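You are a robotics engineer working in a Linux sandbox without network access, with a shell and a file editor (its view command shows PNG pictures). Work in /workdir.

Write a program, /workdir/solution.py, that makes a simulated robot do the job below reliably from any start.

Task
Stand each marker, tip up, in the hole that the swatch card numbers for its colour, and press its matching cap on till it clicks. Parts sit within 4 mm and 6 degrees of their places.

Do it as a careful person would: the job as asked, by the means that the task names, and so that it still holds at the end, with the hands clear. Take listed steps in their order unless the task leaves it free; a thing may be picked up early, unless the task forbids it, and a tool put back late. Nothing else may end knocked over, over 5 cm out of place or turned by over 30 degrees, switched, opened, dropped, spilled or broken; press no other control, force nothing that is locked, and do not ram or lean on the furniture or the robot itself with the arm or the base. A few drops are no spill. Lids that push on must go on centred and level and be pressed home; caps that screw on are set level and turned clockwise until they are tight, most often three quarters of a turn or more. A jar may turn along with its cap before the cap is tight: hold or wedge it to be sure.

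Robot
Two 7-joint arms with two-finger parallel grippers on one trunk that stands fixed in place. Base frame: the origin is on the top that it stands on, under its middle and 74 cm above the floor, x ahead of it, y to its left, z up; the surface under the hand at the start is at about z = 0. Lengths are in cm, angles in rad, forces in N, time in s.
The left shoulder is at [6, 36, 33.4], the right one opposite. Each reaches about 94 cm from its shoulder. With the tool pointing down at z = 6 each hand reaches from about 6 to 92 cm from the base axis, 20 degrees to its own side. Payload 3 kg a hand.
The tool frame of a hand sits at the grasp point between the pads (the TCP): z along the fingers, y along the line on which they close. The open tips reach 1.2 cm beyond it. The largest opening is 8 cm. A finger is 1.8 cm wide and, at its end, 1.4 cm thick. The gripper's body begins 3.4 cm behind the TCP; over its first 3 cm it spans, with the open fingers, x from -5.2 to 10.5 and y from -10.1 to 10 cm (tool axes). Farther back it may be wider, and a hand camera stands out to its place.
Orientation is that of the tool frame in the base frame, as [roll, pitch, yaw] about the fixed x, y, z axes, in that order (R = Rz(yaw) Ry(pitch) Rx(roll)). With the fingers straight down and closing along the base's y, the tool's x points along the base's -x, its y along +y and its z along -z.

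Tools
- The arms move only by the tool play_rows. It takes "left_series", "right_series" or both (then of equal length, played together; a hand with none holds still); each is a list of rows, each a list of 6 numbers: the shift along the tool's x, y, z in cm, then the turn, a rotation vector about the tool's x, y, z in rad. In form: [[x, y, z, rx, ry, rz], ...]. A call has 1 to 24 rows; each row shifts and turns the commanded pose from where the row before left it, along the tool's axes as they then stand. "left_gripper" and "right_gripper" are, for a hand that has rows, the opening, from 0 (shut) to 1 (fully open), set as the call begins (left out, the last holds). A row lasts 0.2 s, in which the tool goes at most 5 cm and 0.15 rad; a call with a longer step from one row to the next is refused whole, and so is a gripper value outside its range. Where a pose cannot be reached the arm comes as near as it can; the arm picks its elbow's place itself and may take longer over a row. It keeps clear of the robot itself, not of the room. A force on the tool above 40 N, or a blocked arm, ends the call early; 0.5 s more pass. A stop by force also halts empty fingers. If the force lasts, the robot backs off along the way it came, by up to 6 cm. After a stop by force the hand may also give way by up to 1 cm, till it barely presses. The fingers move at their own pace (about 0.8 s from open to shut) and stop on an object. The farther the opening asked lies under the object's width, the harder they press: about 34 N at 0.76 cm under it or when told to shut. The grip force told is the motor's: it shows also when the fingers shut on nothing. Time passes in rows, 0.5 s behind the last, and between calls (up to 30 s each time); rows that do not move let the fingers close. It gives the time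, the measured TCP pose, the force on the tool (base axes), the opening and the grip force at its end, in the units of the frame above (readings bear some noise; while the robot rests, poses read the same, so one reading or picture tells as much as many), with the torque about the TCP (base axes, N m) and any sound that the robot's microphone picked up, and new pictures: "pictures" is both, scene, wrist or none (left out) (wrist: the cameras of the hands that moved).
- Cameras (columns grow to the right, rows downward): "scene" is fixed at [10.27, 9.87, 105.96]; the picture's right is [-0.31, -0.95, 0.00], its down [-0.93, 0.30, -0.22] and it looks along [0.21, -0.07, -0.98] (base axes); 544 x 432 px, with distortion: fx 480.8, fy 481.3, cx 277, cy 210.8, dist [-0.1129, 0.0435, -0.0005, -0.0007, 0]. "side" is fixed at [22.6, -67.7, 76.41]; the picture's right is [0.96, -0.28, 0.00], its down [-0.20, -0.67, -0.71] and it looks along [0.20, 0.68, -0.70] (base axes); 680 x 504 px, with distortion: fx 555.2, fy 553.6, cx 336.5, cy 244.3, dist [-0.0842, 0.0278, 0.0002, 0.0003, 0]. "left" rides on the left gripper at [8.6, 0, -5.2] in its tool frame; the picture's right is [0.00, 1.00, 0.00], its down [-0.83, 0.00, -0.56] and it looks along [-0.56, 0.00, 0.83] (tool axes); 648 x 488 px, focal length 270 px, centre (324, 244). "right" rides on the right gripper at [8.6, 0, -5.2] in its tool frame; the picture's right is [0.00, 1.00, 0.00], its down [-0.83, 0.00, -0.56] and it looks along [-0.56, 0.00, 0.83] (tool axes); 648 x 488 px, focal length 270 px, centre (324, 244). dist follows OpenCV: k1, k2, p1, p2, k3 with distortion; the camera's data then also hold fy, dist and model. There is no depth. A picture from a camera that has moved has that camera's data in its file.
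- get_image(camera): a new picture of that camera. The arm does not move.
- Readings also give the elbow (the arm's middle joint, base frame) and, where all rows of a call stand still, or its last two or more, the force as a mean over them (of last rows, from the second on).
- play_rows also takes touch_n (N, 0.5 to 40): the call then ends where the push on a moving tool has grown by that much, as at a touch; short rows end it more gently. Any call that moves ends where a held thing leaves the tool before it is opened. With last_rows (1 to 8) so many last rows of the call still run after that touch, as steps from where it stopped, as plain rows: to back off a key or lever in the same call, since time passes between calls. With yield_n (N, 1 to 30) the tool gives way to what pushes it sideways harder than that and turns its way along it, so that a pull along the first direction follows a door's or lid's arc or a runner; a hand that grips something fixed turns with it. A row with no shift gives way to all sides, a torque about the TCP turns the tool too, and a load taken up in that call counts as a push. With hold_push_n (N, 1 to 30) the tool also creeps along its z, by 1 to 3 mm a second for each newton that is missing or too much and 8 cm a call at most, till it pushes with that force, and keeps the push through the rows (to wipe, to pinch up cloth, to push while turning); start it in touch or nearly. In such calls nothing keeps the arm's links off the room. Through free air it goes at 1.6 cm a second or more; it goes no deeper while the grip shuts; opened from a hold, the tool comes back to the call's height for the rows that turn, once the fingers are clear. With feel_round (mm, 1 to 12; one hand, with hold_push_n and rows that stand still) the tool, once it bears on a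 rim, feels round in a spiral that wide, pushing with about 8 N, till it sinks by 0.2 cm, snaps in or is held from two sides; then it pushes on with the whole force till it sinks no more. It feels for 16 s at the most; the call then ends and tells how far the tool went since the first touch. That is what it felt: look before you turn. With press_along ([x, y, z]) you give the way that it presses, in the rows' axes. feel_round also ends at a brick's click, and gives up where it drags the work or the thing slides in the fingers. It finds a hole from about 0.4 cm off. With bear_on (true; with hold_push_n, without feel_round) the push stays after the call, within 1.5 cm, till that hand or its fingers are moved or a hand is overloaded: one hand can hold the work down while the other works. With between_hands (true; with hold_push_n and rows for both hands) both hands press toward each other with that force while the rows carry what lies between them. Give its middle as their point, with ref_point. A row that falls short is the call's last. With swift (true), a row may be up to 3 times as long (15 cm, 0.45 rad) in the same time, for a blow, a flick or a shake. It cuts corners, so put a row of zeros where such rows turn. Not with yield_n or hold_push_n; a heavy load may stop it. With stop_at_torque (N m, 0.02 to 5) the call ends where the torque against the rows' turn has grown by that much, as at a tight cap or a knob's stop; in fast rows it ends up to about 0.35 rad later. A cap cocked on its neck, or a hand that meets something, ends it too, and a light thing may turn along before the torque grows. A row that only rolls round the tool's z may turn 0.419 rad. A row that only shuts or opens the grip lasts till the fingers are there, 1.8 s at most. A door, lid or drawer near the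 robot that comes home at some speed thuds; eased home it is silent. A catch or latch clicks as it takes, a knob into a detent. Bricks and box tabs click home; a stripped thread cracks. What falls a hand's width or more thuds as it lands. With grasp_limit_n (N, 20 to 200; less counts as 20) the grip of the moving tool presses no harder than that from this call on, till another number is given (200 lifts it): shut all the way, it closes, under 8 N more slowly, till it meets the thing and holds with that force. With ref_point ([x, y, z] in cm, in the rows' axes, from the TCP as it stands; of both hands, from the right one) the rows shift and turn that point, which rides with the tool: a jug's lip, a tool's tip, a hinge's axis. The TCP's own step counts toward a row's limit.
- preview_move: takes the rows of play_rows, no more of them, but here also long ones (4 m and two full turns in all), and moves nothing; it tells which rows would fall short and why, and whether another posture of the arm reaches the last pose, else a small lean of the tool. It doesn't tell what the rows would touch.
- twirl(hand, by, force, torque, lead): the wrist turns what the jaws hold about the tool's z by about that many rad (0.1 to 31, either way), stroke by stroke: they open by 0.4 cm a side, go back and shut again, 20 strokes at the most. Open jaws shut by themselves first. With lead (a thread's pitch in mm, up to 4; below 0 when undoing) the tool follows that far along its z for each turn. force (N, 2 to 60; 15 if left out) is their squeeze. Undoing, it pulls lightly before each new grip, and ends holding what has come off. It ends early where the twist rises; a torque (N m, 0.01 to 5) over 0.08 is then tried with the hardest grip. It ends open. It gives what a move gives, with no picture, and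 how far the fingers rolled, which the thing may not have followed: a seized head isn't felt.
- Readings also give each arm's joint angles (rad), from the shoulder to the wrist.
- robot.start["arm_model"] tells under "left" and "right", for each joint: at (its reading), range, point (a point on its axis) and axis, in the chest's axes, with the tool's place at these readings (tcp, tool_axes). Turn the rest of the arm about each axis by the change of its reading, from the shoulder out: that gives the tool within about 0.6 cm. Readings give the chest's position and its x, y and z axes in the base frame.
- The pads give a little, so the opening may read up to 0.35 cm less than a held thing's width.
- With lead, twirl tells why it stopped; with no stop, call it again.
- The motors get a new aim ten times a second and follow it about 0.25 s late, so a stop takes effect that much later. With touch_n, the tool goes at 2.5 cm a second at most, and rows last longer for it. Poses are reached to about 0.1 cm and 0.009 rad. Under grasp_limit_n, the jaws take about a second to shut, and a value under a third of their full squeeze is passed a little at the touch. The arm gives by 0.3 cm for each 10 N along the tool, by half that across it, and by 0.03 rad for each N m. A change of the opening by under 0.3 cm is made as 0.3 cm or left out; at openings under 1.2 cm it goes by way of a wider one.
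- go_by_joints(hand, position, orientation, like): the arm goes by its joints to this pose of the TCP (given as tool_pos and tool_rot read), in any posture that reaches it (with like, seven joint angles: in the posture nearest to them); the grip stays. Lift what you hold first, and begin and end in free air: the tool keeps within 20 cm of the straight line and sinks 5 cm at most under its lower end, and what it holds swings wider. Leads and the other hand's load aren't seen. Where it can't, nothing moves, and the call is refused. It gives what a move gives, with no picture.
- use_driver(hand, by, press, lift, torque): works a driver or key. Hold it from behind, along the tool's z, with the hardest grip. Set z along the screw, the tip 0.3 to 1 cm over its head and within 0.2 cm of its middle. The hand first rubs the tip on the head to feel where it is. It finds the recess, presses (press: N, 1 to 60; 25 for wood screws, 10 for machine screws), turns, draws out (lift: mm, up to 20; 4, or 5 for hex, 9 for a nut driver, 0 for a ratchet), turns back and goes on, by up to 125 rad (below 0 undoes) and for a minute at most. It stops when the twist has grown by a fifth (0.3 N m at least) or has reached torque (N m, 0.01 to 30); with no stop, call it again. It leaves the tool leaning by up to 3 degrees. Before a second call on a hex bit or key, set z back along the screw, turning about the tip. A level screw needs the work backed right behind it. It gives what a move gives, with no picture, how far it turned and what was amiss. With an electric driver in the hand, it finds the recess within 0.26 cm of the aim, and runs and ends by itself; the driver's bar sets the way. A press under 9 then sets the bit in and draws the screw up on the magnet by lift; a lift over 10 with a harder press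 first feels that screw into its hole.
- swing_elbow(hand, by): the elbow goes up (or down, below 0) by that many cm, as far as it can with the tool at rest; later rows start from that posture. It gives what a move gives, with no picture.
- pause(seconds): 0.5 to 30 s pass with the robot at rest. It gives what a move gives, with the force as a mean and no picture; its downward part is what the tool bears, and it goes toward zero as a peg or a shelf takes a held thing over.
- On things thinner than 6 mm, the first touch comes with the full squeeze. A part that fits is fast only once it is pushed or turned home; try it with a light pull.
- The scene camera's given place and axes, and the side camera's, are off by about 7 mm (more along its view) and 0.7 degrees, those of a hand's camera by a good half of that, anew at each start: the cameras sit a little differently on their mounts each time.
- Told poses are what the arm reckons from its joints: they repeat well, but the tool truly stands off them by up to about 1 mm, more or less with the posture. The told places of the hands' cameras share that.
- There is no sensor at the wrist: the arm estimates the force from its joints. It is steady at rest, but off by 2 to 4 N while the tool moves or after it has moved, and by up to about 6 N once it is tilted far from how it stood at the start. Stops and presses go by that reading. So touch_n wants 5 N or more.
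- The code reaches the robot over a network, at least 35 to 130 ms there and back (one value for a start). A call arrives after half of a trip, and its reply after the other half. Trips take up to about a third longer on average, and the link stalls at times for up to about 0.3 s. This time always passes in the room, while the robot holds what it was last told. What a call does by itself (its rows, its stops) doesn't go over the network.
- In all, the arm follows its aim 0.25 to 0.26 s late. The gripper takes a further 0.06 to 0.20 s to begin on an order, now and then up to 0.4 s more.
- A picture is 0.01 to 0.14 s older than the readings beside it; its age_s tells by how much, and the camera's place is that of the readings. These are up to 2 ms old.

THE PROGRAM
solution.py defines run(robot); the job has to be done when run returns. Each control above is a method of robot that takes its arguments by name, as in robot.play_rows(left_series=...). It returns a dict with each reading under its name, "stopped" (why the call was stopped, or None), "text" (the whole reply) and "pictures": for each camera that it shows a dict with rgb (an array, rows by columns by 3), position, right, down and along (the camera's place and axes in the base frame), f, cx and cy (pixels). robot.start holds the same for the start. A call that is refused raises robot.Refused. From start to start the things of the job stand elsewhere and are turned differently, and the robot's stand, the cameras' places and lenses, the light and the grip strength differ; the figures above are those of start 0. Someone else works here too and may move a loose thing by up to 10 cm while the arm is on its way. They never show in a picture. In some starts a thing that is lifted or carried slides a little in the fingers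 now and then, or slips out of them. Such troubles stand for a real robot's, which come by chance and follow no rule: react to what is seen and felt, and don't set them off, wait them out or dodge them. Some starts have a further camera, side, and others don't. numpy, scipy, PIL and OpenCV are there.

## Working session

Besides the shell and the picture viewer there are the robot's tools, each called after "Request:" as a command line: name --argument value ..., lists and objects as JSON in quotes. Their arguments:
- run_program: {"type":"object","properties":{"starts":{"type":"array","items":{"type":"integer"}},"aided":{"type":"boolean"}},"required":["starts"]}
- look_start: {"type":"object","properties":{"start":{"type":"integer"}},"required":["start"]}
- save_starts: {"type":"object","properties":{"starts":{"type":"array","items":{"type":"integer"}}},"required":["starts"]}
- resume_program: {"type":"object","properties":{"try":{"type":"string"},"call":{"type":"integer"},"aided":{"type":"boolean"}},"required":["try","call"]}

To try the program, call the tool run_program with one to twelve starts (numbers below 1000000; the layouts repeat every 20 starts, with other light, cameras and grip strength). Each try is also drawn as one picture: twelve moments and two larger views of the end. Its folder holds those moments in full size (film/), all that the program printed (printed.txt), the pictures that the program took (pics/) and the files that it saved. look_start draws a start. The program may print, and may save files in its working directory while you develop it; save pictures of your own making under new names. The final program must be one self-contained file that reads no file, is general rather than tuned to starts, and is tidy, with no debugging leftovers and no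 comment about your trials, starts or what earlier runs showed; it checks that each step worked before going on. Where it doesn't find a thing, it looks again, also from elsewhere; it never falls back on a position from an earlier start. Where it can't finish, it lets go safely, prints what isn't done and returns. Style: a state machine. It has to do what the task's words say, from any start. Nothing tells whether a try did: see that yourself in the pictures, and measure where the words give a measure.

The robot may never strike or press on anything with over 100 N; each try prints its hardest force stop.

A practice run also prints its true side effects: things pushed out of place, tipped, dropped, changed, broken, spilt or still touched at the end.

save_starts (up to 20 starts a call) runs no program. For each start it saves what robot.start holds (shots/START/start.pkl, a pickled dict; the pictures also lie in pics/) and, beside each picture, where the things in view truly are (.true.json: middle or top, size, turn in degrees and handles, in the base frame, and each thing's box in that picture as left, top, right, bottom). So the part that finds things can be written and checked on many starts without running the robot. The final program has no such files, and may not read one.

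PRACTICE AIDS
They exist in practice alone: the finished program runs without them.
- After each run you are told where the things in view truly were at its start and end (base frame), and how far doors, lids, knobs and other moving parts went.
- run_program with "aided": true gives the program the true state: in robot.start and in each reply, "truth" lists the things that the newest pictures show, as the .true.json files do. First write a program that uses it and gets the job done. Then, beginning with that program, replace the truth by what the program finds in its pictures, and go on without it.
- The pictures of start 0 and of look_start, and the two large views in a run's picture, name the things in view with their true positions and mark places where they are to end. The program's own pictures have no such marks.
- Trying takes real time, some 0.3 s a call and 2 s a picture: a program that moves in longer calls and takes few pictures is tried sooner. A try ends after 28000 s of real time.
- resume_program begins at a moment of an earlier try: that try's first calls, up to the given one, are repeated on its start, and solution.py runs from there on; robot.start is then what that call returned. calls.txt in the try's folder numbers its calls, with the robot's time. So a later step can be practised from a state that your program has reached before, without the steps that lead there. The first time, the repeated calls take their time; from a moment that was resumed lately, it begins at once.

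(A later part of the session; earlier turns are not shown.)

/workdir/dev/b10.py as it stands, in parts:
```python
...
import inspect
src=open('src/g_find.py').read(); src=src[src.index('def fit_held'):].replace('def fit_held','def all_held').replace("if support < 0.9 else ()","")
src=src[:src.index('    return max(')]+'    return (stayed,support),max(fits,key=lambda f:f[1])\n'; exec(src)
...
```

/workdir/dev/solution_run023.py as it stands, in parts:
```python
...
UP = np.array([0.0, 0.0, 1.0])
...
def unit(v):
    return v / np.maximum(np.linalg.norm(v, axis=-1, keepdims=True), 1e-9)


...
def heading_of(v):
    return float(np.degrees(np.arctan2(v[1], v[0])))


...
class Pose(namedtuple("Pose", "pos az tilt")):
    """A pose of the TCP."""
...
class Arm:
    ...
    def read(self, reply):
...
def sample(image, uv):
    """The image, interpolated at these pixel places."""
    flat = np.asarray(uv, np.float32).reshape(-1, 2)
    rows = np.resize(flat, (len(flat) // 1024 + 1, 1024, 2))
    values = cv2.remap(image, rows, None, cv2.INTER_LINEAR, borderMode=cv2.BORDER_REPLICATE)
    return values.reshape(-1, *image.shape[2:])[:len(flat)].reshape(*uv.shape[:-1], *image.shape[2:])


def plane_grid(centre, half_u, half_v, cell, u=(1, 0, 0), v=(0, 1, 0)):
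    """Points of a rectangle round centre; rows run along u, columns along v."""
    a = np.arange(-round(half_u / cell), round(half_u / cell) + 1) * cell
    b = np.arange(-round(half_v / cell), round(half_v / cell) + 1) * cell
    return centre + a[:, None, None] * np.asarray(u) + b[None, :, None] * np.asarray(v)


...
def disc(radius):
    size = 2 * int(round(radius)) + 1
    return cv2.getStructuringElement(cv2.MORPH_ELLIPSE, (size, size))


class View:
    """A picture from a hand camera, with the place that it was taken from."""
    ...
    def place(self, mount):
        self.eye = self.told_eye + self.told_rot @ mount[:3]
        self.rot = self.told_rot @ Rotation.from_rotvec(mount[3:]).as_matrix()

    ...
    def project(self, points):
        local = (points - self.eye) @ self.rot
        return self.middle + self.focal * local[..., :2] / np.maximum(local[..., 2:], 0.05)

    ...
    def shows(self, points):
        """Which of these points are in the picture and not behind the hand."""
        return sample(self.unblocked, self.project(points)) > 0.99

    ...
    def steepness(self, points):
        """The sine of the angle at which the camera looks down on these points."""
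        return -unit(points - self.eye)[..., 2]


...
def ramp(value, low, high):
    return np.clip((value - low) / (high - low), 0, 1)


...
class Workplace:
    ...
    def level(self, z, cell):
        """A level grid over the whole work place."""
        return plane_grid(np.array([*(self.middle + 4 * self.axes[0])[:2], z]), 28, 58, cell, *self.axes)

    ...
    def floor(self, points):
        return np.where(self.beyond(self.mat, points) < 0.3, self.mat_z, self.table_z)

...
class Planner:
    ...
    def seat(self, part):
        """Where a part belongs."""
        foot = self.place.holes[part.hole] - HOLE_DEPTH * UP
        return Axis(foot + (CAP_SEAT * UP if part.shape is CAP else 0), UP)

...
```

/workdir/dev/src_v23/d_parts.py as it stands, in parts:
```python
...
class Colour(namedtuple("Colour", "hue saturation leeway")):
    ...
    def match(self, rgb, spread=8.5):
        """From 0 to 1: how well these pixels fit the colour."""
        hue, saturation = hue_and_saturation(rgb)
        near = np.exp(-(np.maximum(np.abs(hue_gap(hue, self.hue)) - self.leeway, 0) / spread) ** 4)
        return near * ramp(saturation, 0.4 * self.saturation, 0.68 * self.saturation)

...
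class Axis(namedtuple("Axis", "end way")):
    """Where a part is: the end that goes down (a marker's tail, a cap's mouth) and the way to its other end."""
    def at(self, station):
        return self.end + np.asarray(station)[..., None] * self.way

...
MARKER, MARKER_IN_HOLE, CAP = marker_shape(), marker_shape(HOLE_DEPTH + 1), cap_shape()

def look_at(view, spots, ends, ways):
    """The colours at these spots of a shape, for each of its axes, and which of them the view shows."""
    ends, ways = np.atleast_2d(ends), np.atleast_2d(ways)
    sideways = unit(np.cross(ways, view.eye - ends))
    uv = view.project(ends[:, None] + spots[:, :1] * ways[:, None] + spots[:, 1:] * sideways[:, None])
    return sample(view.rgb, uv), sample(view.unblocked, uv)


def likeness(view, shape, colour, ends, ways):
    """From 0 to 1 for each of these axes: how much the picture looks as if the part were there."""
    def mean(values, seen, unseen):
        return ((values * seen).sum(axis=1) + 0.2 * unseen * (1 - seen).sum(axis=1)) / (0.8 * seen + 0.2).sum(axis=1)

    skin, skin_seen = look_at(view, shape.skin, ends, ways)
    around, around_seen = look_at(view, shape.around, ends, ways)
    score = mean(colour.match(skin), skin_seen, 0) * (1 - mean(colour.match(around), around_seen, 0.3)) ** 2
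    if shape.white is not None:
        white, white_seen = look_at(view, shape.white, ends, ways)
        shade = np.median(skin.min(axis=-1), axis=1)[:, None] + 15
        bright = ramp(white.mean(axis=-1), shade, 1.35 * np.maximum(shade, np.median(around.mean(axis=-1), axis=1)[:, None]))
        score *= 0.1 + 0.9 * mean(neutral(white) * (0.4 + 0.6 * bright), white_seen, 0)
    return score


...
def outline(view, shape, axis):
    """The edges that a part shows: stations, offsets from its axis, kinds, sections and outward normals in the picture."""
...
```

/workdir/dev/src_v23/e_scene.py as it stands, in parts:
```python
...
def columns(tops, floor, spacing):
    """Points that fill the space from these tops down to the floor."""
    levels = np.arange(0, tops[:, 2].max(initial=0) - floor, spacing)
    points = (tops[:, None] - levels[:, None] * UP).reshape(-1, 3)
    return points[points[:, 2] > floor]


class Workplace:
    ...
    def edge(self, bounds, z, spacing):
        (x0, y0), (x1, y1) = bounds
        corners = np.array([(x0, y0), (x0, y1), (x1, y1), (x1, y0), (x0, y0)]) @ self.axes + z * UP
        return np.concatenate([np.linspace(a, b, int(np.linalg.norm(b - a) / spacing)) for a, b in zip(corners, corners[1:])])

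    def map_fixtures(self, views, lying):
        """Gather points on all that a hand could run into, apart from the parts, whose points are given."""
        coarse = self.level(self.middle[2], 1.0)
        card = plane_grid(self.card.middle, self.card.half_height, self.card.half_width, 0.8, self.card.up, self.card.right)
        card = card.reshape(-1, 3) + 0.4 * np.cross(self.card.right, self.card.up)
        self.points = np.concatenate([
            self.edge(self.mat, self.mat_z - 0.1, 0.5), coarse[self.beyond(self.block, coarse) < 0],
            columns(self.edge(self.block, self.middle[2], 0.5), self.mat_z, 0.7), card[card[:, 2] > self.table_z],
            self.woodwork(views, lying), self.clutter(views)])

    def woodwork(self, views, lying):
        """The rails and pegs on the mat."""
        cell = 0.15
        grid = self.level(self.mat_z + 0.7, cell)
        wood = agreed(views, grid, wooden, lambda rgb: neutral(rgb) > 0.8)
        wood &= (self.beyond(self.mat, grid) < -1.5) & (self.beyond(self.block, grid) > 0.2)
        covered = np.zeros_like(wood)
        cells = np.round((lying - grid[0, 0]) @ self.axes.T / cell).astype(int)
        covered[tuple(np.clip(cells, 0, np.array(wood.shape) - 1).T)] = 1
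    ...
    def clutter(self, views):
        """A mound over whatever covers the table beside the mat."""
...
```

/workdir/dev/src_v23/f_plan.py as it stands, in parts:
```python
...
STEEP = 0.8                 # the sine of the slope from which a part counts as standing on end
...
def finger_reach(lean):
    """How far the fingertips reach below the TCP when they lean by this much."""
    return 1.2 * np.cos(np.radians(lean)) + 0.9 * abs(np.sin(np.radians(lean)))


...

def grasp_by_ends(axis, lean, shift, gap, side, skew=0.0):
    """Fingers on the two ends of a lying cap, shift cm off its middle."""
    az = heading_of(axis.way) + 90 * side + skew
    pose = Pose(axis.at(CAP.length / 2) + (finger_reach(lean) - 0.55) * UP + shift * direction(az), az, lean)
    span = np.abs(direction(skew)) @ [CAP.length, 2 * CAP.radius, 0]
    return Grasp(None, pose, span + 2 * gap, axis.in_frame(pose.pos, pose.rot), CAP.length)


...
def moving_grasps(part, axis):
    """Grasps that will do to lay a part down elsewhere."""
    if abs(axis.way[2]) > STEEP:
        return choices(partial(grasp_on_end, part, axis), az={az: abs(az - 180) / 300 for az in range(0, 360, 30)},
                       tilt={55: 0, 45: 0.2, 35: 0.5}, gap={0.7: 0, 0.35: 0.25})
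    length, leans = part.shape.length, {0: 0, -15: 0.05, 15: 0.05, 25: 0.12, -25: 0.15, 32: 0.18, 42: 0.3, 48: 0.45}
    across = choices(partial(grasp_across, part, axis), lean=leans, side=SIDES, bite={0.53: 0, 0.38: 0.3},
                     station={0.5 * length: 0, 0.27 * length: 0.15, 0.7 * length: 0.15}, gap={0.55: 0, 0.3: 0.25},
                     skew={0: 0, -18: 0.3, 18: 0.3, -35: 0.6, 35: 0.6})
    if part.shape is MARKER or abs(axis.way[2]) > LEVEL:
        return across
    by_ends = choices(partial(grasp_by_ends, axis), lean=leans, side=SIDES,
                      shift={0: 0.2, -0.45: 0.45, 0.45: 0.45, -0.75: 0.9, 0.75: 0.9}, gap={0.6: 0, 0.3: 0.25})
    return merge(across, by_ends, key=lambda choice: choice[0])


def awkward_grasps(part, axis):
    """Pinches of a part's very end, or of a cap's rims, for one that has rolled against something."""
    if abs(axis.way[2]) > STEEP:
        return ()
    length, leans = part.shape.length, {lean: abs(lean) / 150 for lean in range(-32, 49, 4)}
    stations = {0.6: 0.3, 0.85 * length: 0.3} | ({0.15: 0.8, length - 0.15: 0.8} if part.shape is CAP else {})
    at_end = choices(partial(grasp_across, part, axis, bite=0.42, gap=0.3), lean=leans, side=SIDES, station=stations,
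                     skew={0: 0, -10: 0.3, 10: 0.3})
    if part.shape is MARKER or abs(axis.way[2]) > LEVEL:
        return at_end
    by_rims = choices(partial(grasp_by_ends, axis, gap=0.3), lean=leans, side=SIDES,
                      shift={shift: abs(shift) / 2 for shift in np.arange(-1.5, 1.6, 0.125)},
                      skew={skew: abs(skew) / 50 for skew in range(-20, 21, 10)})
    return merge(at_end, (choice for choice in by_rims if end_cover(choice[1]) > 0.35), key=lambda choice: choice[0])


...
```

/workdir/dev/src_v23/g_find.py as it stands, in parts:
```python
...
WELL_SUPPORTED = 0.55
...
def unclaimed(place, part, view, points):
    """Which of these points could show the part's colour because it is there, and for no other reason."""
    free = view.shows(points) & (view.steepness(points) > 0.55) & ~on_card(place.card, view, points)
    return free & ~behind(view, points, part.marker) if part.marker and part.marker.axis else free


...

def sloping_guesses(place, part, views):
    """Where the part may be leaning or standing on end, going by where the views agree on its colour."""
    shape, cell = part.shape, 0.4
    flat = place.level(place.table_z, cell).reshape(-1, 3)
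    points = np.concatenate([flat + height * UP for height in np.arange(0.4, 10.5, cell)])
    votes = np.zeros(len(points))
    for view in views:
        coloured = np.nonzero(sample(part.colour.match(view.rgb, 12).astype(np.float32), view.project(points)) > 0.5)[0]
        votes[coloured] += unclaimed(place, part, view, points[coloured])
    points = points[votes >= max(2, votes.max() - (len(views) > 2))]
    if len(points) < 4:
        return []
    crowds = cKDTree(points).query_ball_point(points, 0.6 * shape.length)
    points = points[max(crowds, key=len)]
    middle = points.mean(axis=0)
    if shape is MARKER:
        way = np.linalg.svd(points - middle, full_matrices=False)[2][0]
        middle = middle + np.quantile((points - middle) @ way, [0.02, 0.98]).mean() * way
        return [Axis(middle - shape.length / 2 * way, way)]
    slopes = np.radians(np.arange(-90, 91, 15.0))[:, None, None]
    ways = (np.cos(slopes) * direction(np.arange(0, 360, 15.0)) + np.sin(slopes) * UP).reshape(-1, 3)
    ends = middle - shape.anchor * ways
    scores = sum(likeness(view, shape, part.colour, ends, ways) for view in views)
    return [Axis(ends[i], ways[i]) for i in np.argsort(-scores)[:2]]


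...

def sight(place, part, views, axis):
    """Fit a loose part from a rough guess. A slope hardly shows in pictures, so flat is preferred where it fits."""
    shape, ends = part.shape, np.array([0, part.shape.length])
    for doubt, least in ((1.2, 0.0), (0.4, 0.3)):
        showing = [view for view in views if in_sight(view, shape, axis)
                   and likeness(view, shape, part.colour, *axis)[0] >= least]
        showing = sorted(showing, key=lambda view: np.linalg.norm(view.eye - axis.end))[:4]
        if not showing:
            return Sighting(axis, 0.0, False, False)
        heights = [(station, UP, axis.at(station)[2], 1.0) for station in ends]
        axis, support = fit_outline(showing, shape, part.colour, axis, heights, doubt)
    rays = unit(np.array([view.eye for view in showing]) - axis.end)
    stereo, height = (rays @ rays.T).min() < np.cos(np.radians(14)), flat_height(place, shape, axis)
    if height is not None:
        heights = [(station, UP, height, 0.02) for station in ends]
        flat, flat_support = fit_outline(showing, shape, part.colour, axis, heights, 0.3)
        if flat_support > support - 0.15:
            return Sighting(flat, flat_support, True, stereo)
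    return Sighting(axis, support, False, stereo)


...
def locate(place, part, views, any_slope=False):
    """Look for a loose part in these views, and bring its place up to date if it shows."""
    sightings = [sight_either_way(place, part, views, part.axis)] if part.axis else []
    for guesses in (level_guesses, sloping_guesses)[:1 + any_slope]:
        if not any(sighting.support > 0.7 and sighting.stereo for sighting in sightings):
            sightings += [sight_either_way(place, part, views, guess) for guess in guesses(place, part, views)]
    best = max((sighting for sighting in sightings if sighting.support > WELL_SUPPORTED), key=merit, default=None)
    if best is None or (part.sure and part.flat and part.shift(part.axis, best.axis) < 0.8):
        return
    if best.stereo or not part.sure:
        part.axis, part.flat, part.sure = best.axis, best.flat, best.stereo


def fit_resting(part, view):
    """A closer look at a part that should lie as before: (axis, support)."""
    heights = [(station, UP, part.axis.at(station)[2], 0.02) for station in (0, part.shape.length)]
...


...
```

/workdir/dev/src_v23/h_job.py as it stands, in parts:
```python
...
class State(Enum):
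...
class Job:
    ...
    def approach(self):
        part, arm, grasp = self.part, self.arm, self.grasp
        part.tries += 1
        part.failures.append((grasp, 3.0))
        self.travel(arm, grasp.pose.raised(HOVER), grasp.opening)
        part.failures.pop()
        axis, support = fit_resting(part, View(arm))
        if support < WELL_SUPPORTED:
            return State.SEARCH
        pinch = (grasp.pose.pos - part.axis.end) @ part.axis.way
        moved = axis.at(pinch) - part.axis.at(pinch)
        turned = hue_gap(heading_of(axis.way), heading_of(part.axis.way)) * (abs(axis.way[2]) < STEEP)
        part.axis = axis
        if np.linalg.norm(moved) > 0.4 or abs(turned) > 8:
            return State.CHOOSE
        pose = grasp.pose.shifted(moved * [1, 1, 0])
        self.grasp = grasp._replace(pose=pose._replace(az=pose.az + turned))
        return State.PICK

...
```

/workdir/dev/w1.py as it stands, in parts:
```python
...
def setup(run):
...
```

View /workdir/dev/m1.png

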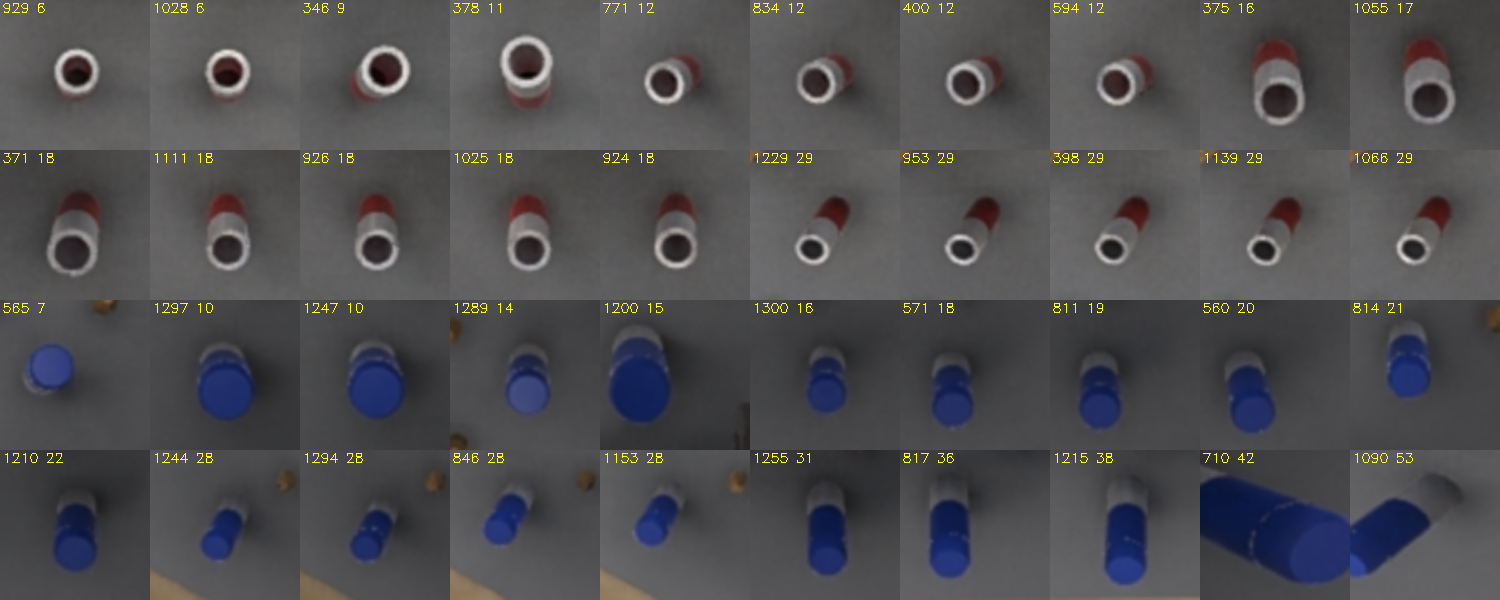

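```bash
cd /workdir && python3 - <<'E'
import re
def sub(f,a,b,n=1):
    s=open(f).read(); assert s.count(a)==n,(f,a,s.count(a)); open(f,'w').write(s.replace(a,b))
f='src/d_parts.py'
sub(f,'''def look_at(view, spots, ends, ways):
    """The colours at these spots of a shape, for each of its axes, and which of them the view shows."""
    ends, ways = np.atleast_2d(ends), np.atleast_2d(ways)
    sideways = unit(np.cross(ways, view.eye - ends))
    uv = view.project(ends[:, None] + spots[:, :1] * ways[:, None] + spots[:, 1:] * sideways[:, None])
    return sample(view.rgb, uv), sample(view.unblocked, uv)
''','''def look_at(view, shape, spots, ends, ways):
    """The colours at these spots of a shape, for each of its axes, and which of them the view shows.

    Spots on it lie on the side that faces the camera, and those beyond its ends clear of the rim's outline.
    """
    ends, ways = np.atleast_2d(ends)[:, None], np.atleast_2d(ways)[:, None]
    stations, offsets = spots[:, :1], spots[:, 1:]
    to_eye = unit(view.eye - ends - shape.length / 2 * ways)
    sideways, end_on = unit(np.cross(ways, to_eye)), (ways * to_eye).sum(axis=-1, keepdims=True)
    radii, beyond = np.interp(stations, *shape.profile.T), stations - np.clip(stations, 0, shape.length)
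    depths = np.where(beyond == 0, np.sqrt(np.maximum(radii ** 2 - offsets ** 2, 0)), -end_on * (np.sign(beyond) * radii + beyond))
    uv = view.project(ends + stations * ways + offsets * sideways + depths * np.cross(sideways, ways))
    return sample(view.rgb, uv), sample(view.unblocked, uv)
''')
s=open(f).read(); s=s.replace('look_at(view, shape.','look_at(view, shape, shape.'); open(f,'w').write(s)
f='src/g_find.py'
sub(f,'''def sloping_guesses(place, part, views):
    """Where the part may be leaning or standing on end, going by where the views agree on its colour."""
''','''def upright_guesses(place, part, views):
    """Where a cap may be standing on its mouth or on its top."""
    feet = place.level(0.0, 0.2).reshape(-1, 3)
    feet[:, 2] = np.where(place.beyond(place.block, feet) < 0, place.middle[2], place.floor(feet))
    coloured = [cv2.dilate(part.colour.match(view.rgb, 12).astype(np.float32), disc(4)) for view in views]
    guesses = []
    for way, tops in ((UP, feet + CAP.length * UP), (-UP, feet)):
        votes = sum((sample(image, view.project(tops)) > 0.5) & unclaimed(place, part, view, tops)
                    for view, image in zip(views, coloured))
        ends = tops[votes >= 2] - CAP.length * way
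        if len(ends):
            scores = sum(likeness(view, CAP, part.colour, ends, way) for view in views)
            best = ends[scores.argmax()]
            plateau = (scores >= 0.85 * scores.max()) & (np.linalg.norm(ends - best, axis=1) < 1)
            guesses.append(Axis(ends[plateau].mean(axis=0), way))
    return guesses


def sloping_guesses(place, part, views):
    """Where the part may be leaning, going by where the views agree on its colour."""
''')
sub(f,'''    best = max((sighting for sighting in sightings if sighting.support > WELL_SUPPORTED), key=merit, default=None)
''','''    if any_slope and part.shape is CAP:
        sightings += [sight(place, part, views, guess) for guess in upright_guesses(place, part, views)]
    best = max((sighting for sighting in sightings if sighting.support > WELL_SUPPORTED), key=merit, default=None)
''')
E
grep -n "look_at" src/*.py; dev/build.sh
cat > dev/w2.py <<'E'
import sys; sys.argv=sys.argv[:1]+['x']
exec(open('/workdir/dev/w1.py').read().split("if __name__=='__main__' and")[0])
j=setup('023_start147'); W,P=j.place,j.planner
nums=sorted(int(os.path.basename(f).split('_')[0]) for f in glob.glob('/workdir/runs/023_start147/pics/*.png'))
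for p in j.markers: p.axis=P.seat(p)
for name,sets,true in (('cred',[(341,343),(341,343,346),(371,375),(398,400),(924,926),(1022,1025),(1229,1231)],np.array([41.37,-19.3,3.38])),('cblu',[(560,562),(560,562,565),(811,814),(1188,1192),(1210,1212),(1210,1212,1215,1218),(1240,1244),(1286,1289),(1292,1294)],np.array([46.83,12.68,3.38]))):
    c=j.by[name]
    for ns in sets:
        try: V=j.V(*ns)
        except IndexError: print('no',ns); continue
        t=time.time(); print(name,ns,[int(np.degrees(np.arccos(v.steepness(true)))) for v in V])
        for G in (level_guesses,sloping_guesses,upright_guesses):
            for g in G(W,c,V):
                s=sight(W,c,V,g); print('    ',G.__name__[:5],g.at(2.3)-true,'->',s.axis.at(2.3)-true,s.axis.way,'%.2f'%s.support,'flat'*s.flat,'stereo'*int(s.stereo),[round(float(likeness(v,CAP,c.colour,*s.axis)[0]),2) for v in V])
E
time python3 dev/w2.py
```

```text
src/d_parts.py:80:def look_at(view, shape, spots, ends, ways):
src/d_parts.py:100:    skin, skin_seen = look_at(view, shape, shape.skin, ends, ways)
src/d_parts.py:101:    around, around_seen = look_at(view, shape, shape.around, ends, ways)
src/d_parts.py:104:        white, white_seen = look_at(view, shape, shape.white, ends, ways)
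src/d_parts.py:152:    skin, seen = look_at(view, shape, shape.skin, *axis)
src/d_parts.py:153:    white = 255.0 if shape.white is None else np.quantile(look_at(view, shape, shape.white, *axis)[0].mean(axis=-1), 0.6)
2086 solution.py
cred (341, 343) [17, 23]
     level [ 0.61 -1.37 -1.45] -> [ 0.39 -1.64 -1.87] [-0.16  0.98 -0.15] 0.00   [0.04, 0.26]
     slopi [ 0.27  0.05 -2.23] -> [ 0.5   0.52 -2.64] [-0.4  -0.4   0.82] 0.00   [0.02, 0.0]
     slopi [ 0.42  0.05 -2.04] -> [ 0.96  1.04 -2.9 ] [-0.53 -0.58  0.62] 0.00   [0.01, 0.0]
     uprig [0.08 0.07 0.05] -> [-0.02 -0.01  0.25] [-0.04 -0.04 -1.  ] 0.70   [0.3, 0.69]
cred (341, 343, 346) [17, 23, 8]
     level [ 0.61 -1.37 -1.45] -> [ 0.39 -1.65 -1.71] [-0.19  0.97 -0.13] 0.00   [0.04, 0.22, 0.05]
     slopi [-12.53   5.94   3.08] -> [-13.14   5.65   3.28] [ 1.    0.05 -0.07] 0.00   [0.0, 0.23, 0.01]
     slopi [-12.5    6.4    2.85] -> [-13.18   5.78   2.92] [ 0.99 -0.03  0.14] 0.00   [0.0, 0.15, 0.0]
     uprig [-10.81   5.28   4.25] -> [-11.67   6.39   2.42] [-0.06  0.15  0.99] 0.00   [0.0, 0.06, 0.04]
     uprig [0.08 0.07 0.05] -> [-0.06 -0.04  0.44] [-0.04 -0.02 -1.  ] 0.62  stereo [0.3, 0.72, 0.09]
cred (371, 375) [17, 16]
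     slopi [ 0.47  0.24 -2.54] -> [ 0.72  0.67 -2.86] [-0.43 -0.39  0.81] 0.00   [0.05, 0.0]
     slopi [ 0.33 -0.13 -2.72] -> [ 0.41 -0.55 -2.55] [-0.31  0.39  0.86] 0.00   [0.0, 0.09]
     uprig [ 0.08 -0.03  0.05] -> [-0.02  0.02 -0.  ] [-0.  0. -1.] 0.75  stereo [0.4, 0.77]
cred (398, 400) [28, 12]
     level [ 1.27  0.52 -1.45] -> [ 0.03  0.31 -1.44] [-0.82 -0.57 -0.05] 0.00   [0.16, 0.0]
     slopi [-12.58   6.56   1.87] -> [-13.22   6.6    0.67] [ 0.66 -0.37  0.66] 0.00   [0.01, 0.18]
     slopi [-12.48   5.46   2.51] -> [-12.63   5.65   3.35] [0.54 0.79 0.31] 0.00   [0.27, 0.02]
     uprig [-11.87   6.26   4.25] -> [-12.07   5.92   3.26] [0.01 0.01 1.  ] 0.00   [0.04, 0.03]
     uprig [-12.21   6.32   4.25] -> [-11.75   6.36   3.73] [ 0.02  0.01 -1.  ] 0.00   [0.02, 0.0]
cred (924, 926) [18, 18]
     slopi [ 0.26 -0.13 -2.56] -> [-1.02  0.34 -1.57] [-0.97 -0.04  0.24] 0.00   [0.04, 0.04]
     slopi [ 0.43  0.03 -2.37] -> [-0.36 -0.28 -2.17] [-0.89 -0.28  0.36] 0.00   [0.07, 0.17]
     uprig [-11.01   5.58   4.25] -> [-11.33   5.61   3.89] [ 0.1  -0.23  0.97] 0.00   [0.01, 0.03]
     uprig [ 0.08 -0.03  0.05] -> [-0.08 -0.03  0.52] [-0.04 -0.   -1.  ] 0.56  stereo [0.4, 0.57]
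cred (1022, 1025) [18, 18]
     slopi [ 0.36  0.   -1.97] -> [-1.07  0.08 -1.35] [-0.97 -0.17  0.17] 0.00   [0.01, 0.07]
     slopi [ 0.2  -0.16 -2.16] -> [-0.87  0.59 -1.41] [-0.75  0.33  0.57] 0.00   [0.08, 0.05]
     uprig [-11.01   5.58   4.25] -> [-11.7    6.38   2.7 ] [-0.18  0.41  0.89] 0.00   [0.01, 0.04]
     uprig [ 0.08 -0.03  0.05] -> [-0.08  0.    0.59] [-0.04  0.01 -1.  ] 0.59  stereo [0.37, 0.58]
cred (1229, 1231) [28, 12]
     level [-14.19   3.89  -1.45] -> [-13.9    3.62  -1.35] [0.46 0.87 0.19] 0.00   [0.25, 0.0]
     slopi [-12.46   5.6    2.65] -> [-12.55   5.16   2.46] [0.55 0.8  0.22] 0.00   [0.19, 0.01]
     slopi [-12.56   6.7    2.01] -> [-13.01   6.8    0.89] [ 0.71 -0.25  0.65] 0.00   [0.01, 0.08]
     uprig [-0.82  0.97  0.05] -> [-0.18  0.45 -0.48] [-0.04  0.07  1.  ] 0.49   [0.6, 0.08]
     uprig [ 0.05 -0.17  0.05] -> [-0.03  0.02  0.32] [-0.03  0.06 -1.  ] 0.74   [0.56, 0.15]
cblu (560, 562) [20, 25]
     level [ 1.33 -1.62 -1.45] -> [ 1.14 -1.5  -1.67] [-0.7   0.28  0.65] 0.48   [0.87, 0.07]
     level [-0.14 -1.05 -1.45] -> [-1.19 -1.83  0.38] [0.62 0.53 0.57] 0.41   [0.18, 0.47]
     slopi [-0.1  -1.01 -0.29] -> [-0.23 -1.01  0.12] [ 0. -0.  1.] 0.80  stereo [0.73, 0.86]
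     slopi [-0.1  -1.01 -0.29] -> [-0.23 -1.01  0.12] [ 0. -0.  1.] 0.80  stereo [0.73, 0.86]
     uprig [-0.25 -1.02  0.05] -> [-0.23 -1.01  0.12] [ 0. -0.  1.] 0.80  stereo [0.73, 0.86]
     uprig [ 1.12 -0.79  0.05] -> [ 0.44 -1.17  2.07] [-0.47  0.09 -0.88] 0.40  stereo [0.88, 0.62]
cblu (560, 562, 565) [20, 25, 7]
     level [ 1.33 -1.62 -1.45] -> [ 0.89 -1.46 -1.08] [-0.67  0.3   0.68] 0.58   [0.88, 0.11, 0.09]
     level [-0.14 -1.05 -1.45] -> [-1.16 -1.8   0.58] [0.67 0.57 0.48] 0.53   [0.21, 0.58, 0.14]
     level [-0.34 -1.7  -1.45] -> [-0.36 -0.71  0.09] [-0.03  0.98  0.18] 0.00   [0.17, 0.09, 0.19]
     slopi [ 0.57 -1.32 -0.13] -> [-0.23 -1.01  0.12] [ 0. -0.  1.] 0.80  stereo [0.73, 0.86, 0.06]
     slopi [ 0.54 -0.93  0.96] -> [ 0.4  -1.2   2.11] [-0.47  0.15 -0.87] 0.40  stereo [0.93, 0.61, 0.27]
     uprig [-0.25 -0.92  0.05] -> [-0.23 -1.01  0.12] [ 0. -0.  1.] 0.80  stereo [0.73, 0.86, 0.06]
     uprig [ 1.12 -0.79  0.05] -> [ 0.47 -0.47  1.6 ] [-0.45 -0.29 -0.84] 0.38  stereo [0.6, 0.7, 0.41]
cblu (811, 814) [18, 20]
     level [ 0.98 -1.97 -1.45] -> [ 0.79 -1.71 -1.48] [-0.6   0.38  0.71] 0.65   [0.81, 0.07]
     level [ 0.98 -0.02 -1.45] -> [ 0.78 -0.28 -1.49] [-0.58 -0.4   0.7 ] 0.60   [0.07, 0.73]
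     slopi [-0.14 -1.03 -0.28] -> [-0.27 -1.02  0.16] [0.01 0.   1.  ] 0.85  stereo [0.74, 0.8]
     slopi [-0.14 -1.03 -0.28] -> [-0.27 -1.02  0.16] [0.01 0.   1.  ] 0.85  stereo [0.74, 0.8]
     uprig [-0.25 -1.02  0.05] -> [-0.27 -1.02  0.16] [0.01 0.   1.  ] 0.85  stereo [0.73, 0.8]
     uprig [ 0.9  -1.17  0.05] -> [ 0.56 -1.48  1.43] [-0.46  0.25 -0.85] 0.38  stereo [0.92, 0.59]
cblu (1188, 1192) [59, 64]
cblu (1210, 1212) [21, 19]
     level [ 1.24 -1.05 -1.45] -> [ 1.16 -0.92 -1.49] [-0.63  0.49  0.61] 0.59   [0.92, 0.08]
     level [ 1.4   0.54 -1.45] -> [ 1.1   0.66 -1.54] [-0.63 -0.36  0.69] 0.58   [0.06, 0.77]
     slopi [ 0.69 -0.6  -0.01] -> [ 1.12 -0.88 -1.37] [-0.63  0.48  0.61] 0.62   [0.91, 0.08]
     slopi [ 0.14 -0.05 -0.46] -> [-0.01 -0.02  0.12] [ 0.01 -0.    1.  ] 0.85  stereo [0.65, 0.82]
     uprig [ 0.05 -0.02  0.05] -> [-0.01 -0.02  0.12] [ 0.01 -0.    1.  ] 0.84  stereo [0.65, 0.82]
     uprig [ 1.38 -0.25  0.05] -> [-0.09  0.02  1.04] [ 0.07 -0.02 -1.  ] 0.00   [0.07, 0.07]
cblu (1210, 1212, 1215, 1218) [21, 19, 37, 15]
     level [ 1.24 -1.05 -1.45] -> [ 1.16 -0.91 -1.47] [-0.63  0.48  0.61] 0.59   [0.92, 0.08, 0.06, 0.08]
     level [ 2.14  0.04 -1.45] -> [ 1.4  -0.17  0.69] [-0.96  0.1  -0.26] 0.41  stereo [0.64, 0.53, 0.11, 0.29]
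     level [ 1.4   0.54 -1.45] -> [ 0.8   0.47 -0.66] [-0.61 -0.34  0.72] 0.64   [0.12, 0.76, 0.09, 0.18]
     slopi [ 0.06 -0.05 -0.22] -> [-0.02 -0.03  0.13] [ 0. -0.  1.] 0.83  stereo [0.65, 0.82, 0.67, 0.52]
     slopi [ 0.06 -0.05 -0.22] -> [-0.02 -0.03  0.13] [ 0. -0.  1.] 0.83  stereo [0.65, 0.82, 0.67, 0.52]
     uprig [ 0.05 -0.02  0.05] -> [-0.02 -0.03  0.13] [ 0. -0.  1.] 0.83  stereo [0.65, 0.82, 0.67, 0.52]
     uprig [ 1.85 -0.09  0.05] -> [ 0.94 -0.1   1.35] [-0.54  0.04 -0.84] 0.35  stereo [0.83, 0.73, 0.37, 0.36]
cblu (1240, 1244) [33, 27]
     level [ 1.79  0.39 -1.45] -> [ 2.44  0.23 -1.55] [-0.99 -0.1  -0.  ] 0.60 flat  [0.05, 0.77]
     level [ 2.03 -1.27 -1.45] -> [ 1.29 -0.95  0.3 ] [-0.81  0.57 -0.15] 0.41  stereo [0.74, 0.48]
     slopi [ 0.72 -0.43  1.21] -> [ 0.66 -0.06  1.82] [-0.52  0.04 -0.85] 0.57  stereo [0.82, 0.98]
     slopi [ 0.66 -0.2   1.4 ] -> [ 0.66 -0.06  1.81] [-0.52  0.04 -0.85] 0.58  stereo [0.82, 0.98]
     uprig [ 0.02 -0.08  0.05] -> [-0.03 -0.03  0.13] [-0. -0.  1.] 0.78  stereo [0.59, 0.69]
     uprig [ 1.73 -0.73  0.05] -> [ 0.67 -0.06  1.79] [-0.52  0.04 -0.85] 0.58  stereo [0.82, 0.98]
cblu (1286, 1289) [36, 14]
     level [ 2.49  0.04 -1.45] -> [ 1.68 -0.07 -0.59] [-0.96  0.01  0.27] 0.60   [0.66, 0.11]
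     level [-0.25 -0.9  -1.45] -> [ 0.01 -0.93 -1.35] [-0.07  0.56  0.83] 0.58   [0.13, 0.37]
     slopi [-0.03 -0.07 -0.01] -> [-0.02 -0.04  0.1 ] [ 0. -0.  1.] 0.86  stereo [0.67, 0.47]
     slopi [-0.03 -0.07 -0.01] -> [-0.02 -0.04  0.1 ] [ 0. -0.  1.] 0.86  stereo [0.67, 0.47]
     uprig [ 0.05 -0.12  0.05] -> [-0.01 -0.04  0.08] [ 0.01 -0.01  1.  ] 0.87  stereo [0.67, 0.47]
     uprig [ 0.45 -0.02  0.05] -> [ 0.16 -0.05  1.66] [-0.12  0.01 -0.99] 0.60   [0.38, 0.06]
cblu (1292, 1294) [32, 27]
     level [ 1.8   0.23 -1.45] -> [ 2.4   0.25 -1.55] [-0.99 -0.13 -0.  ] 0.60 flat  [0.06, 0.79]
     level [ 1.94 -1.4  -1.45] -> [ 1.34 -0.97  0.17] [-0.82  0.55 -0.16] 0.44  stereo [0.78, 0.48]
     slopi [ 0.84 -0.27  0.98] -> [ 1.32 -0.94  0.21] [-0.82  0.55 -0.16] 0.41  stereo [0.79, 0.48]
     slopi [ 0.68 -0.43  1.2 ] -> [ 0.73 -0.08  1.68] [-0.53  0.04 -0.84] 0.57  stereo [0.84, 0.97]
     uprig [-0.05 -0.12  0.05] -> [-0.04 -0.04  0.09] [-0. -0.  1.] 0.81  stereo [0.62, 0.68]
     uprig [ 1.73 -0.57  0.05] -> [ 0.73 -0.09  1.67] [-0.53  0.04 -0.84] 0.57  stereo [0.84, 0.97]
real	0m26.839s
user	0m35.326s
sys	0m1.638s
```

```bash
cd /workdir && python3 - <<'E'
def sub(f,a,b,n=1):
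    s=open(f).read(); assert s.count(a)==n,(f,a,s.count(a)); open(f,'w').write(s.replace(a,b))
f='src/g_find.py'
sub(f,'''def sight(place, part, views, axis):
    """Fit a loose part from a rough guess. A slope hardly shows in pictures, so flat is preferred where it fits."""
''','''def sight(place, part, views, axis, height_doubt=1.0):
    """Fit a loose part from a rough guess. A slope hardly shows in pictures, so flat is preferred where it fits."""
''')
sub(f,"axis.at(station)[2], 1.0) for station in ends]","axis.at(station)[2], height_doubt) for station in ends]")
sub(f,"sight(place, part, views, guess) for guess in upright_guesses","sight(place, part, views, guess, 0.02) for guess in upright_guesses")
f='src/f_plan.py'
sub(f,'''def grasp_by_ends(axis, lean, shift, gap, side, skew=0.0):
    """Fingers on the two ends of a lying cap, shift cm off its middle."""
    az = heading_of(axis.way) + 90 * side + skew
    pose = Pose(axis.at(CAP.length / 2) + (finger_reach(lean) - 0.55) * UP''','''def grasp_by_ends(axis, lean, shift, gap, side, skew=0.0, bite=0.55):
    """Fingers on the two ends of a lying cap, shift cm off its middle and bite cm below its axis."""
    az = heading_of(axis.way) + 90 * side + skew
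    pose = Pose(axis.at(CAP.length / 2) + (finger_reach(lean) - bite) * UP''')
sub(f,'''                       tilt={55: 0, 45: 0.2, 35: 0.5}, gap''','''                       tilt={-20: 0, -10: 0.1, 55: 0.15, 45: 0.3, 35: 0.5, 20: 0.7}, gap''')
sub(f,'''                      skew={skew: abs(skew) / 50 for skew in range(-20, 21, 10)})
''','''                      skew={skew: abs(skew) / 50 for skew in range(-20, 21, 10)},
                      bite={0.55: 0, 0.35: 0.05, 0.15: 0.15, -0.05: 0.3, -0.25: 0.6})
''')
f='src/e_scene.py'
sub(f,'''        card = plane_grid(self.card.middle, self.card.half_height, self.card.half_width, 0.8, self.card.up, self.card.right)
        card = card.reshape(-1, 3) + 0.4 * np.cross(self.card.right, self.card.up)
        self.points = np.concatenate([
            self.edge(self.mat, self.mat_z - 0.1, 0.5), coarse[self.beyond(self.block, coarse) < 0],
            columns(self.edge(self.block, self.middle[2], 0.5), self.mat_z, 0.7), card[card[:, 2] > self.table_z],
            self.woodwork(views, lying), self.clutter(views)])
''','''        self.points = np.concatenate([
            self.edge(self.mat, self.mat_z - 0.1, 0.5), coarse[self.beyond(self.block, coarse) < 0],
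            columns(self.edge(self.block, self.middle[2], 0.5), self.mat_z, 0.7),
            self.card_face(), self.woodwork(views, lying), self.clutter(views)])

    def card_face(self):
        """The card, with a margin that ends near its foot, where the fingers may have to reach for a cap."""
        card = self.card
        bottom = (self.table_z - card.middle[2]) / card.up[2]
        rises = np.r_[np.arange(0, 3.5, 0.25), np.arange(3.5, card.half_height - bottom + 0.4, 0.8)][:, None, None]
        foot = card.middle + bottom * card.up + np.linspace(-1, 1, 55)[:, None] * card.half_width * card.right
        return (foot + rises * card.up + 0.4 * ramp(rises, 2.5, 4.5) * np.cross(card.right, card.up)).reshape(-1, 3)
''')
f='src/h_job.py'
sub(f,'''        part.failures.pop()
        axis, support = fit_resting(part, View(arm))
''','''        part.failures.pop()
        if abs(part.axis.way[2]) > STEEP:
            return State.PICK           # from above it, a part on end shows too little to improve on its place
        axis, support = fit_resting(part, View(arm))
''')
sub(f," * (abs(axis.way[2]) < STEEP)\n","\n")
E
dev/build.sh
sed -i 's/s=sight(W,c,V,g); print/s=sight(W,c,V,g,0.02); print/; s/for G in (level_guesses,sloping_guesses,upright_guesses)/for G in (upright_guesses,)/' dev/w2.py; python3 dev/w2.py | grep -v ' 0.00  ' ; time python3 dev/w1.py
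```

```text
2095 solution.py
cred (341, 343) [17, 23]
     uprig [0.08 0.07 0.05] -> [-0.04 -0.01  0.05] [-0.01 -0.01 -1.  ] 0.73  stereo [0.35, 0.8]
cred (341, 343, 346) [17, 23, 8]
     uprig [0.08 0.07 0.05] -> [-0.04 -0.01  0.04] [-0.01 -0.01 -1.  ] 0.73  stereo [0.35, 0.8, 0.11]
cred (371, 375) [17, 16]
     uprig [ 0.08 -0.03  0.05] -> [-0.03  0.02  0.05] [-0.  0. -1.] 0.74  stereo [0.4, 0.77]
cred (398, 400) [28, 12]
cred (924, 926) [18, 18]
     uprig [ 0.08 -0.03  0.05] -> [-0.05 -0.    0.05] [-0.01  0.01 -1.  ] 0.70  stereo [0.45, 0.69]
cred (1022, 1025) [18, 18]
     uprig [ 0.08 -0.03  0.05] -> [-0.03 -0.02  0.05] [-0. -0. -1.] 0.72  stereo [0.42, 0.73]
cred (1229, 1231) [28, 12]
     uprig [-0.82  0.97  0.05] -> [-0.27  0.69  0.05] [-0.06  0.05  1.  ] 0.46   [0.56, 0.06]
     uprig [ 0.05 -0.17  0.05] -> [ 0.02 -0.12  0.05] [-0.03  0.06 -1.  ] 0.72   [0.55, 0.18]
cblu (560, 562) [20, 25]
     uprig [-0.25 -1.02  0.05] -> [-0.21 -1.01  0.05] [ 0. -0.  1.] 0.80  stereo [0.73, 0.86]
cblu (560, 562, 565) [20, 25, 7]
     uprig [-0.25 -0.92  0.05] -> [-0.21 -1.01  0.05] [ 0. -0.  1.] 0.80  stereo [0.73, 0.86, 0.04]
cblu (811, 814) [18, 20]
     uprig [-0.25 -1.02  0.05] -> [-0.24 -1.02  0.05] [0.01 0.   1.  ] 0.86  stereo [0.73, 0.8]
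cblu (1188, 1192) [59, 64]
cblu (1210, 1212) [21, 19]
     uprig [ 0.05 -0.02  0.05] -> [ 0.01 -0.03  0.05] [ 0.01 -0.    1.  ] 0.85  stereo [0.65, 0.82]
cblu (1210, 1212, 1215, 1218) [21, 19, 37, 15]
     uprig [ 0.05 -0.02  0.05] -> [ 0.   -0.04  0.05] [ 0.01 -0.01  1.  ] 0.87  stereo [0.65, 0.82, 0.66, 0.5]
cblu (1240, 1244) [33, 27]
     uprig [ 0.02 -0.08  0.05] -> [ 0.   -0.04  0.05] [-0. -0.  1.] 0.81  stereo [0.59, 0.69]
cblu (1286, 1289) [36, 14]
     uprig [ 0.05 -0.12  0.05] -> [ 0.   -0.04  0.05] [ 0.01 -0.01  1.  ] 0.88  stereo [0.67, 0.47]
cblu (1292, 1294) [32, 27]
     uprig [-0.05 -0.12  0.05] -> [-0.02 -0.04  0.05] [-0. -0.  1.] 0.81  stereo [0.62, 0.69]
2 True True [ 48.51 -22.01   0.68] [ 0.08 -1.   -0.  ]
3 True True [ 48.5  -22.02   0.68] [ 0.1 -1.  -0. ]
4 True True [ 48.51 -22.02   0.68] [ 0.1  -0.99 -0.  ]
mat [[ 17.95 -34.29]
 [ 47.45  33.46]] [[ 1.  0. -0.]
 [-0.  1. -0.]] 1.080888447979989 -0.019111552020011136
[57.84 -1.36 14.3 ] [-0.02 -1.    0.  ] [ 0.5  -0.01  0.87] 21.44231416188415 16.28398895715771
foot [49.57 -1.17 -0.02]
moving_grasps 1120
  0.00 0.00 Pose(pos=array([ 48.51, -22.02,   1.35]), az=95.76803310940774, tilt=np.float64(0.03014205664235535)) 2.5
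  0.00 0.00 Pose(pos=array([ 48.51, -22.02,   1.35]), az=-84.23196689059228, tilt=np.float64(-0.03014205664235535)) 2.5
  0.00 0.05 Pose(pos=array([ 48.51, -22.02,   1.54]), az=95.76803310940774, tilt=np.float64(-14.969857943357646)) 2.5
  0.00 0.05 Pose(pos=array([ 48.51, -22.02,   1.54]), az=-84.23196689059228, tilt=np.float64(-15.030142056642354)) 2.5
  0.00 0.05 Pose(pos=array([ 48.51, -22.02,   1.54]), az=95.76803310940774, tilt=np.float64(15.030142056642354)) 2.5
  0.00 0.05 Pose(pos=array([ 48.51, -22.02,   1.54]), az=-84.23196689059228, tilt=np.float64(14.969857943357646)) 2.5
awkward_grasps 8244
  0.40 1.04 Pose(pos=array([ 48.26, -22.04,   2.4 ]), az=5.768033109407725, tilt=48) 5.199999999999999
  0.39 0.98 Pose(pos=array([ 48.38, -22.03,   2.4 ]), az=5.768033109407725, tilt=48) 5.199999999999999
  0.37 1.02 Pose(pos=array([ 48.26, -22.04,   2.42]), az=5.768033109407725, tilt=44) 5.199999999999999
  0.36 0.96 Pose(pos=array([ 48.38, -22.03,   2.42]), az=5.768033109407725, tilt=44) 5.199999999999999
  0.32 0.93 Pose(pos=array([ 48.38, -22.03,   2.43]), az=5.768033109407725, tilt=40) 5.199999999999999
  0.32 1.11 Pose(pos=array([ 48.13, -22.06,   2.4 ]), az=5.768033109407725, tilt=48) 5.199999999999999
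real	0m21.516s
user	0m22.773s
sys	0m0.336s
```

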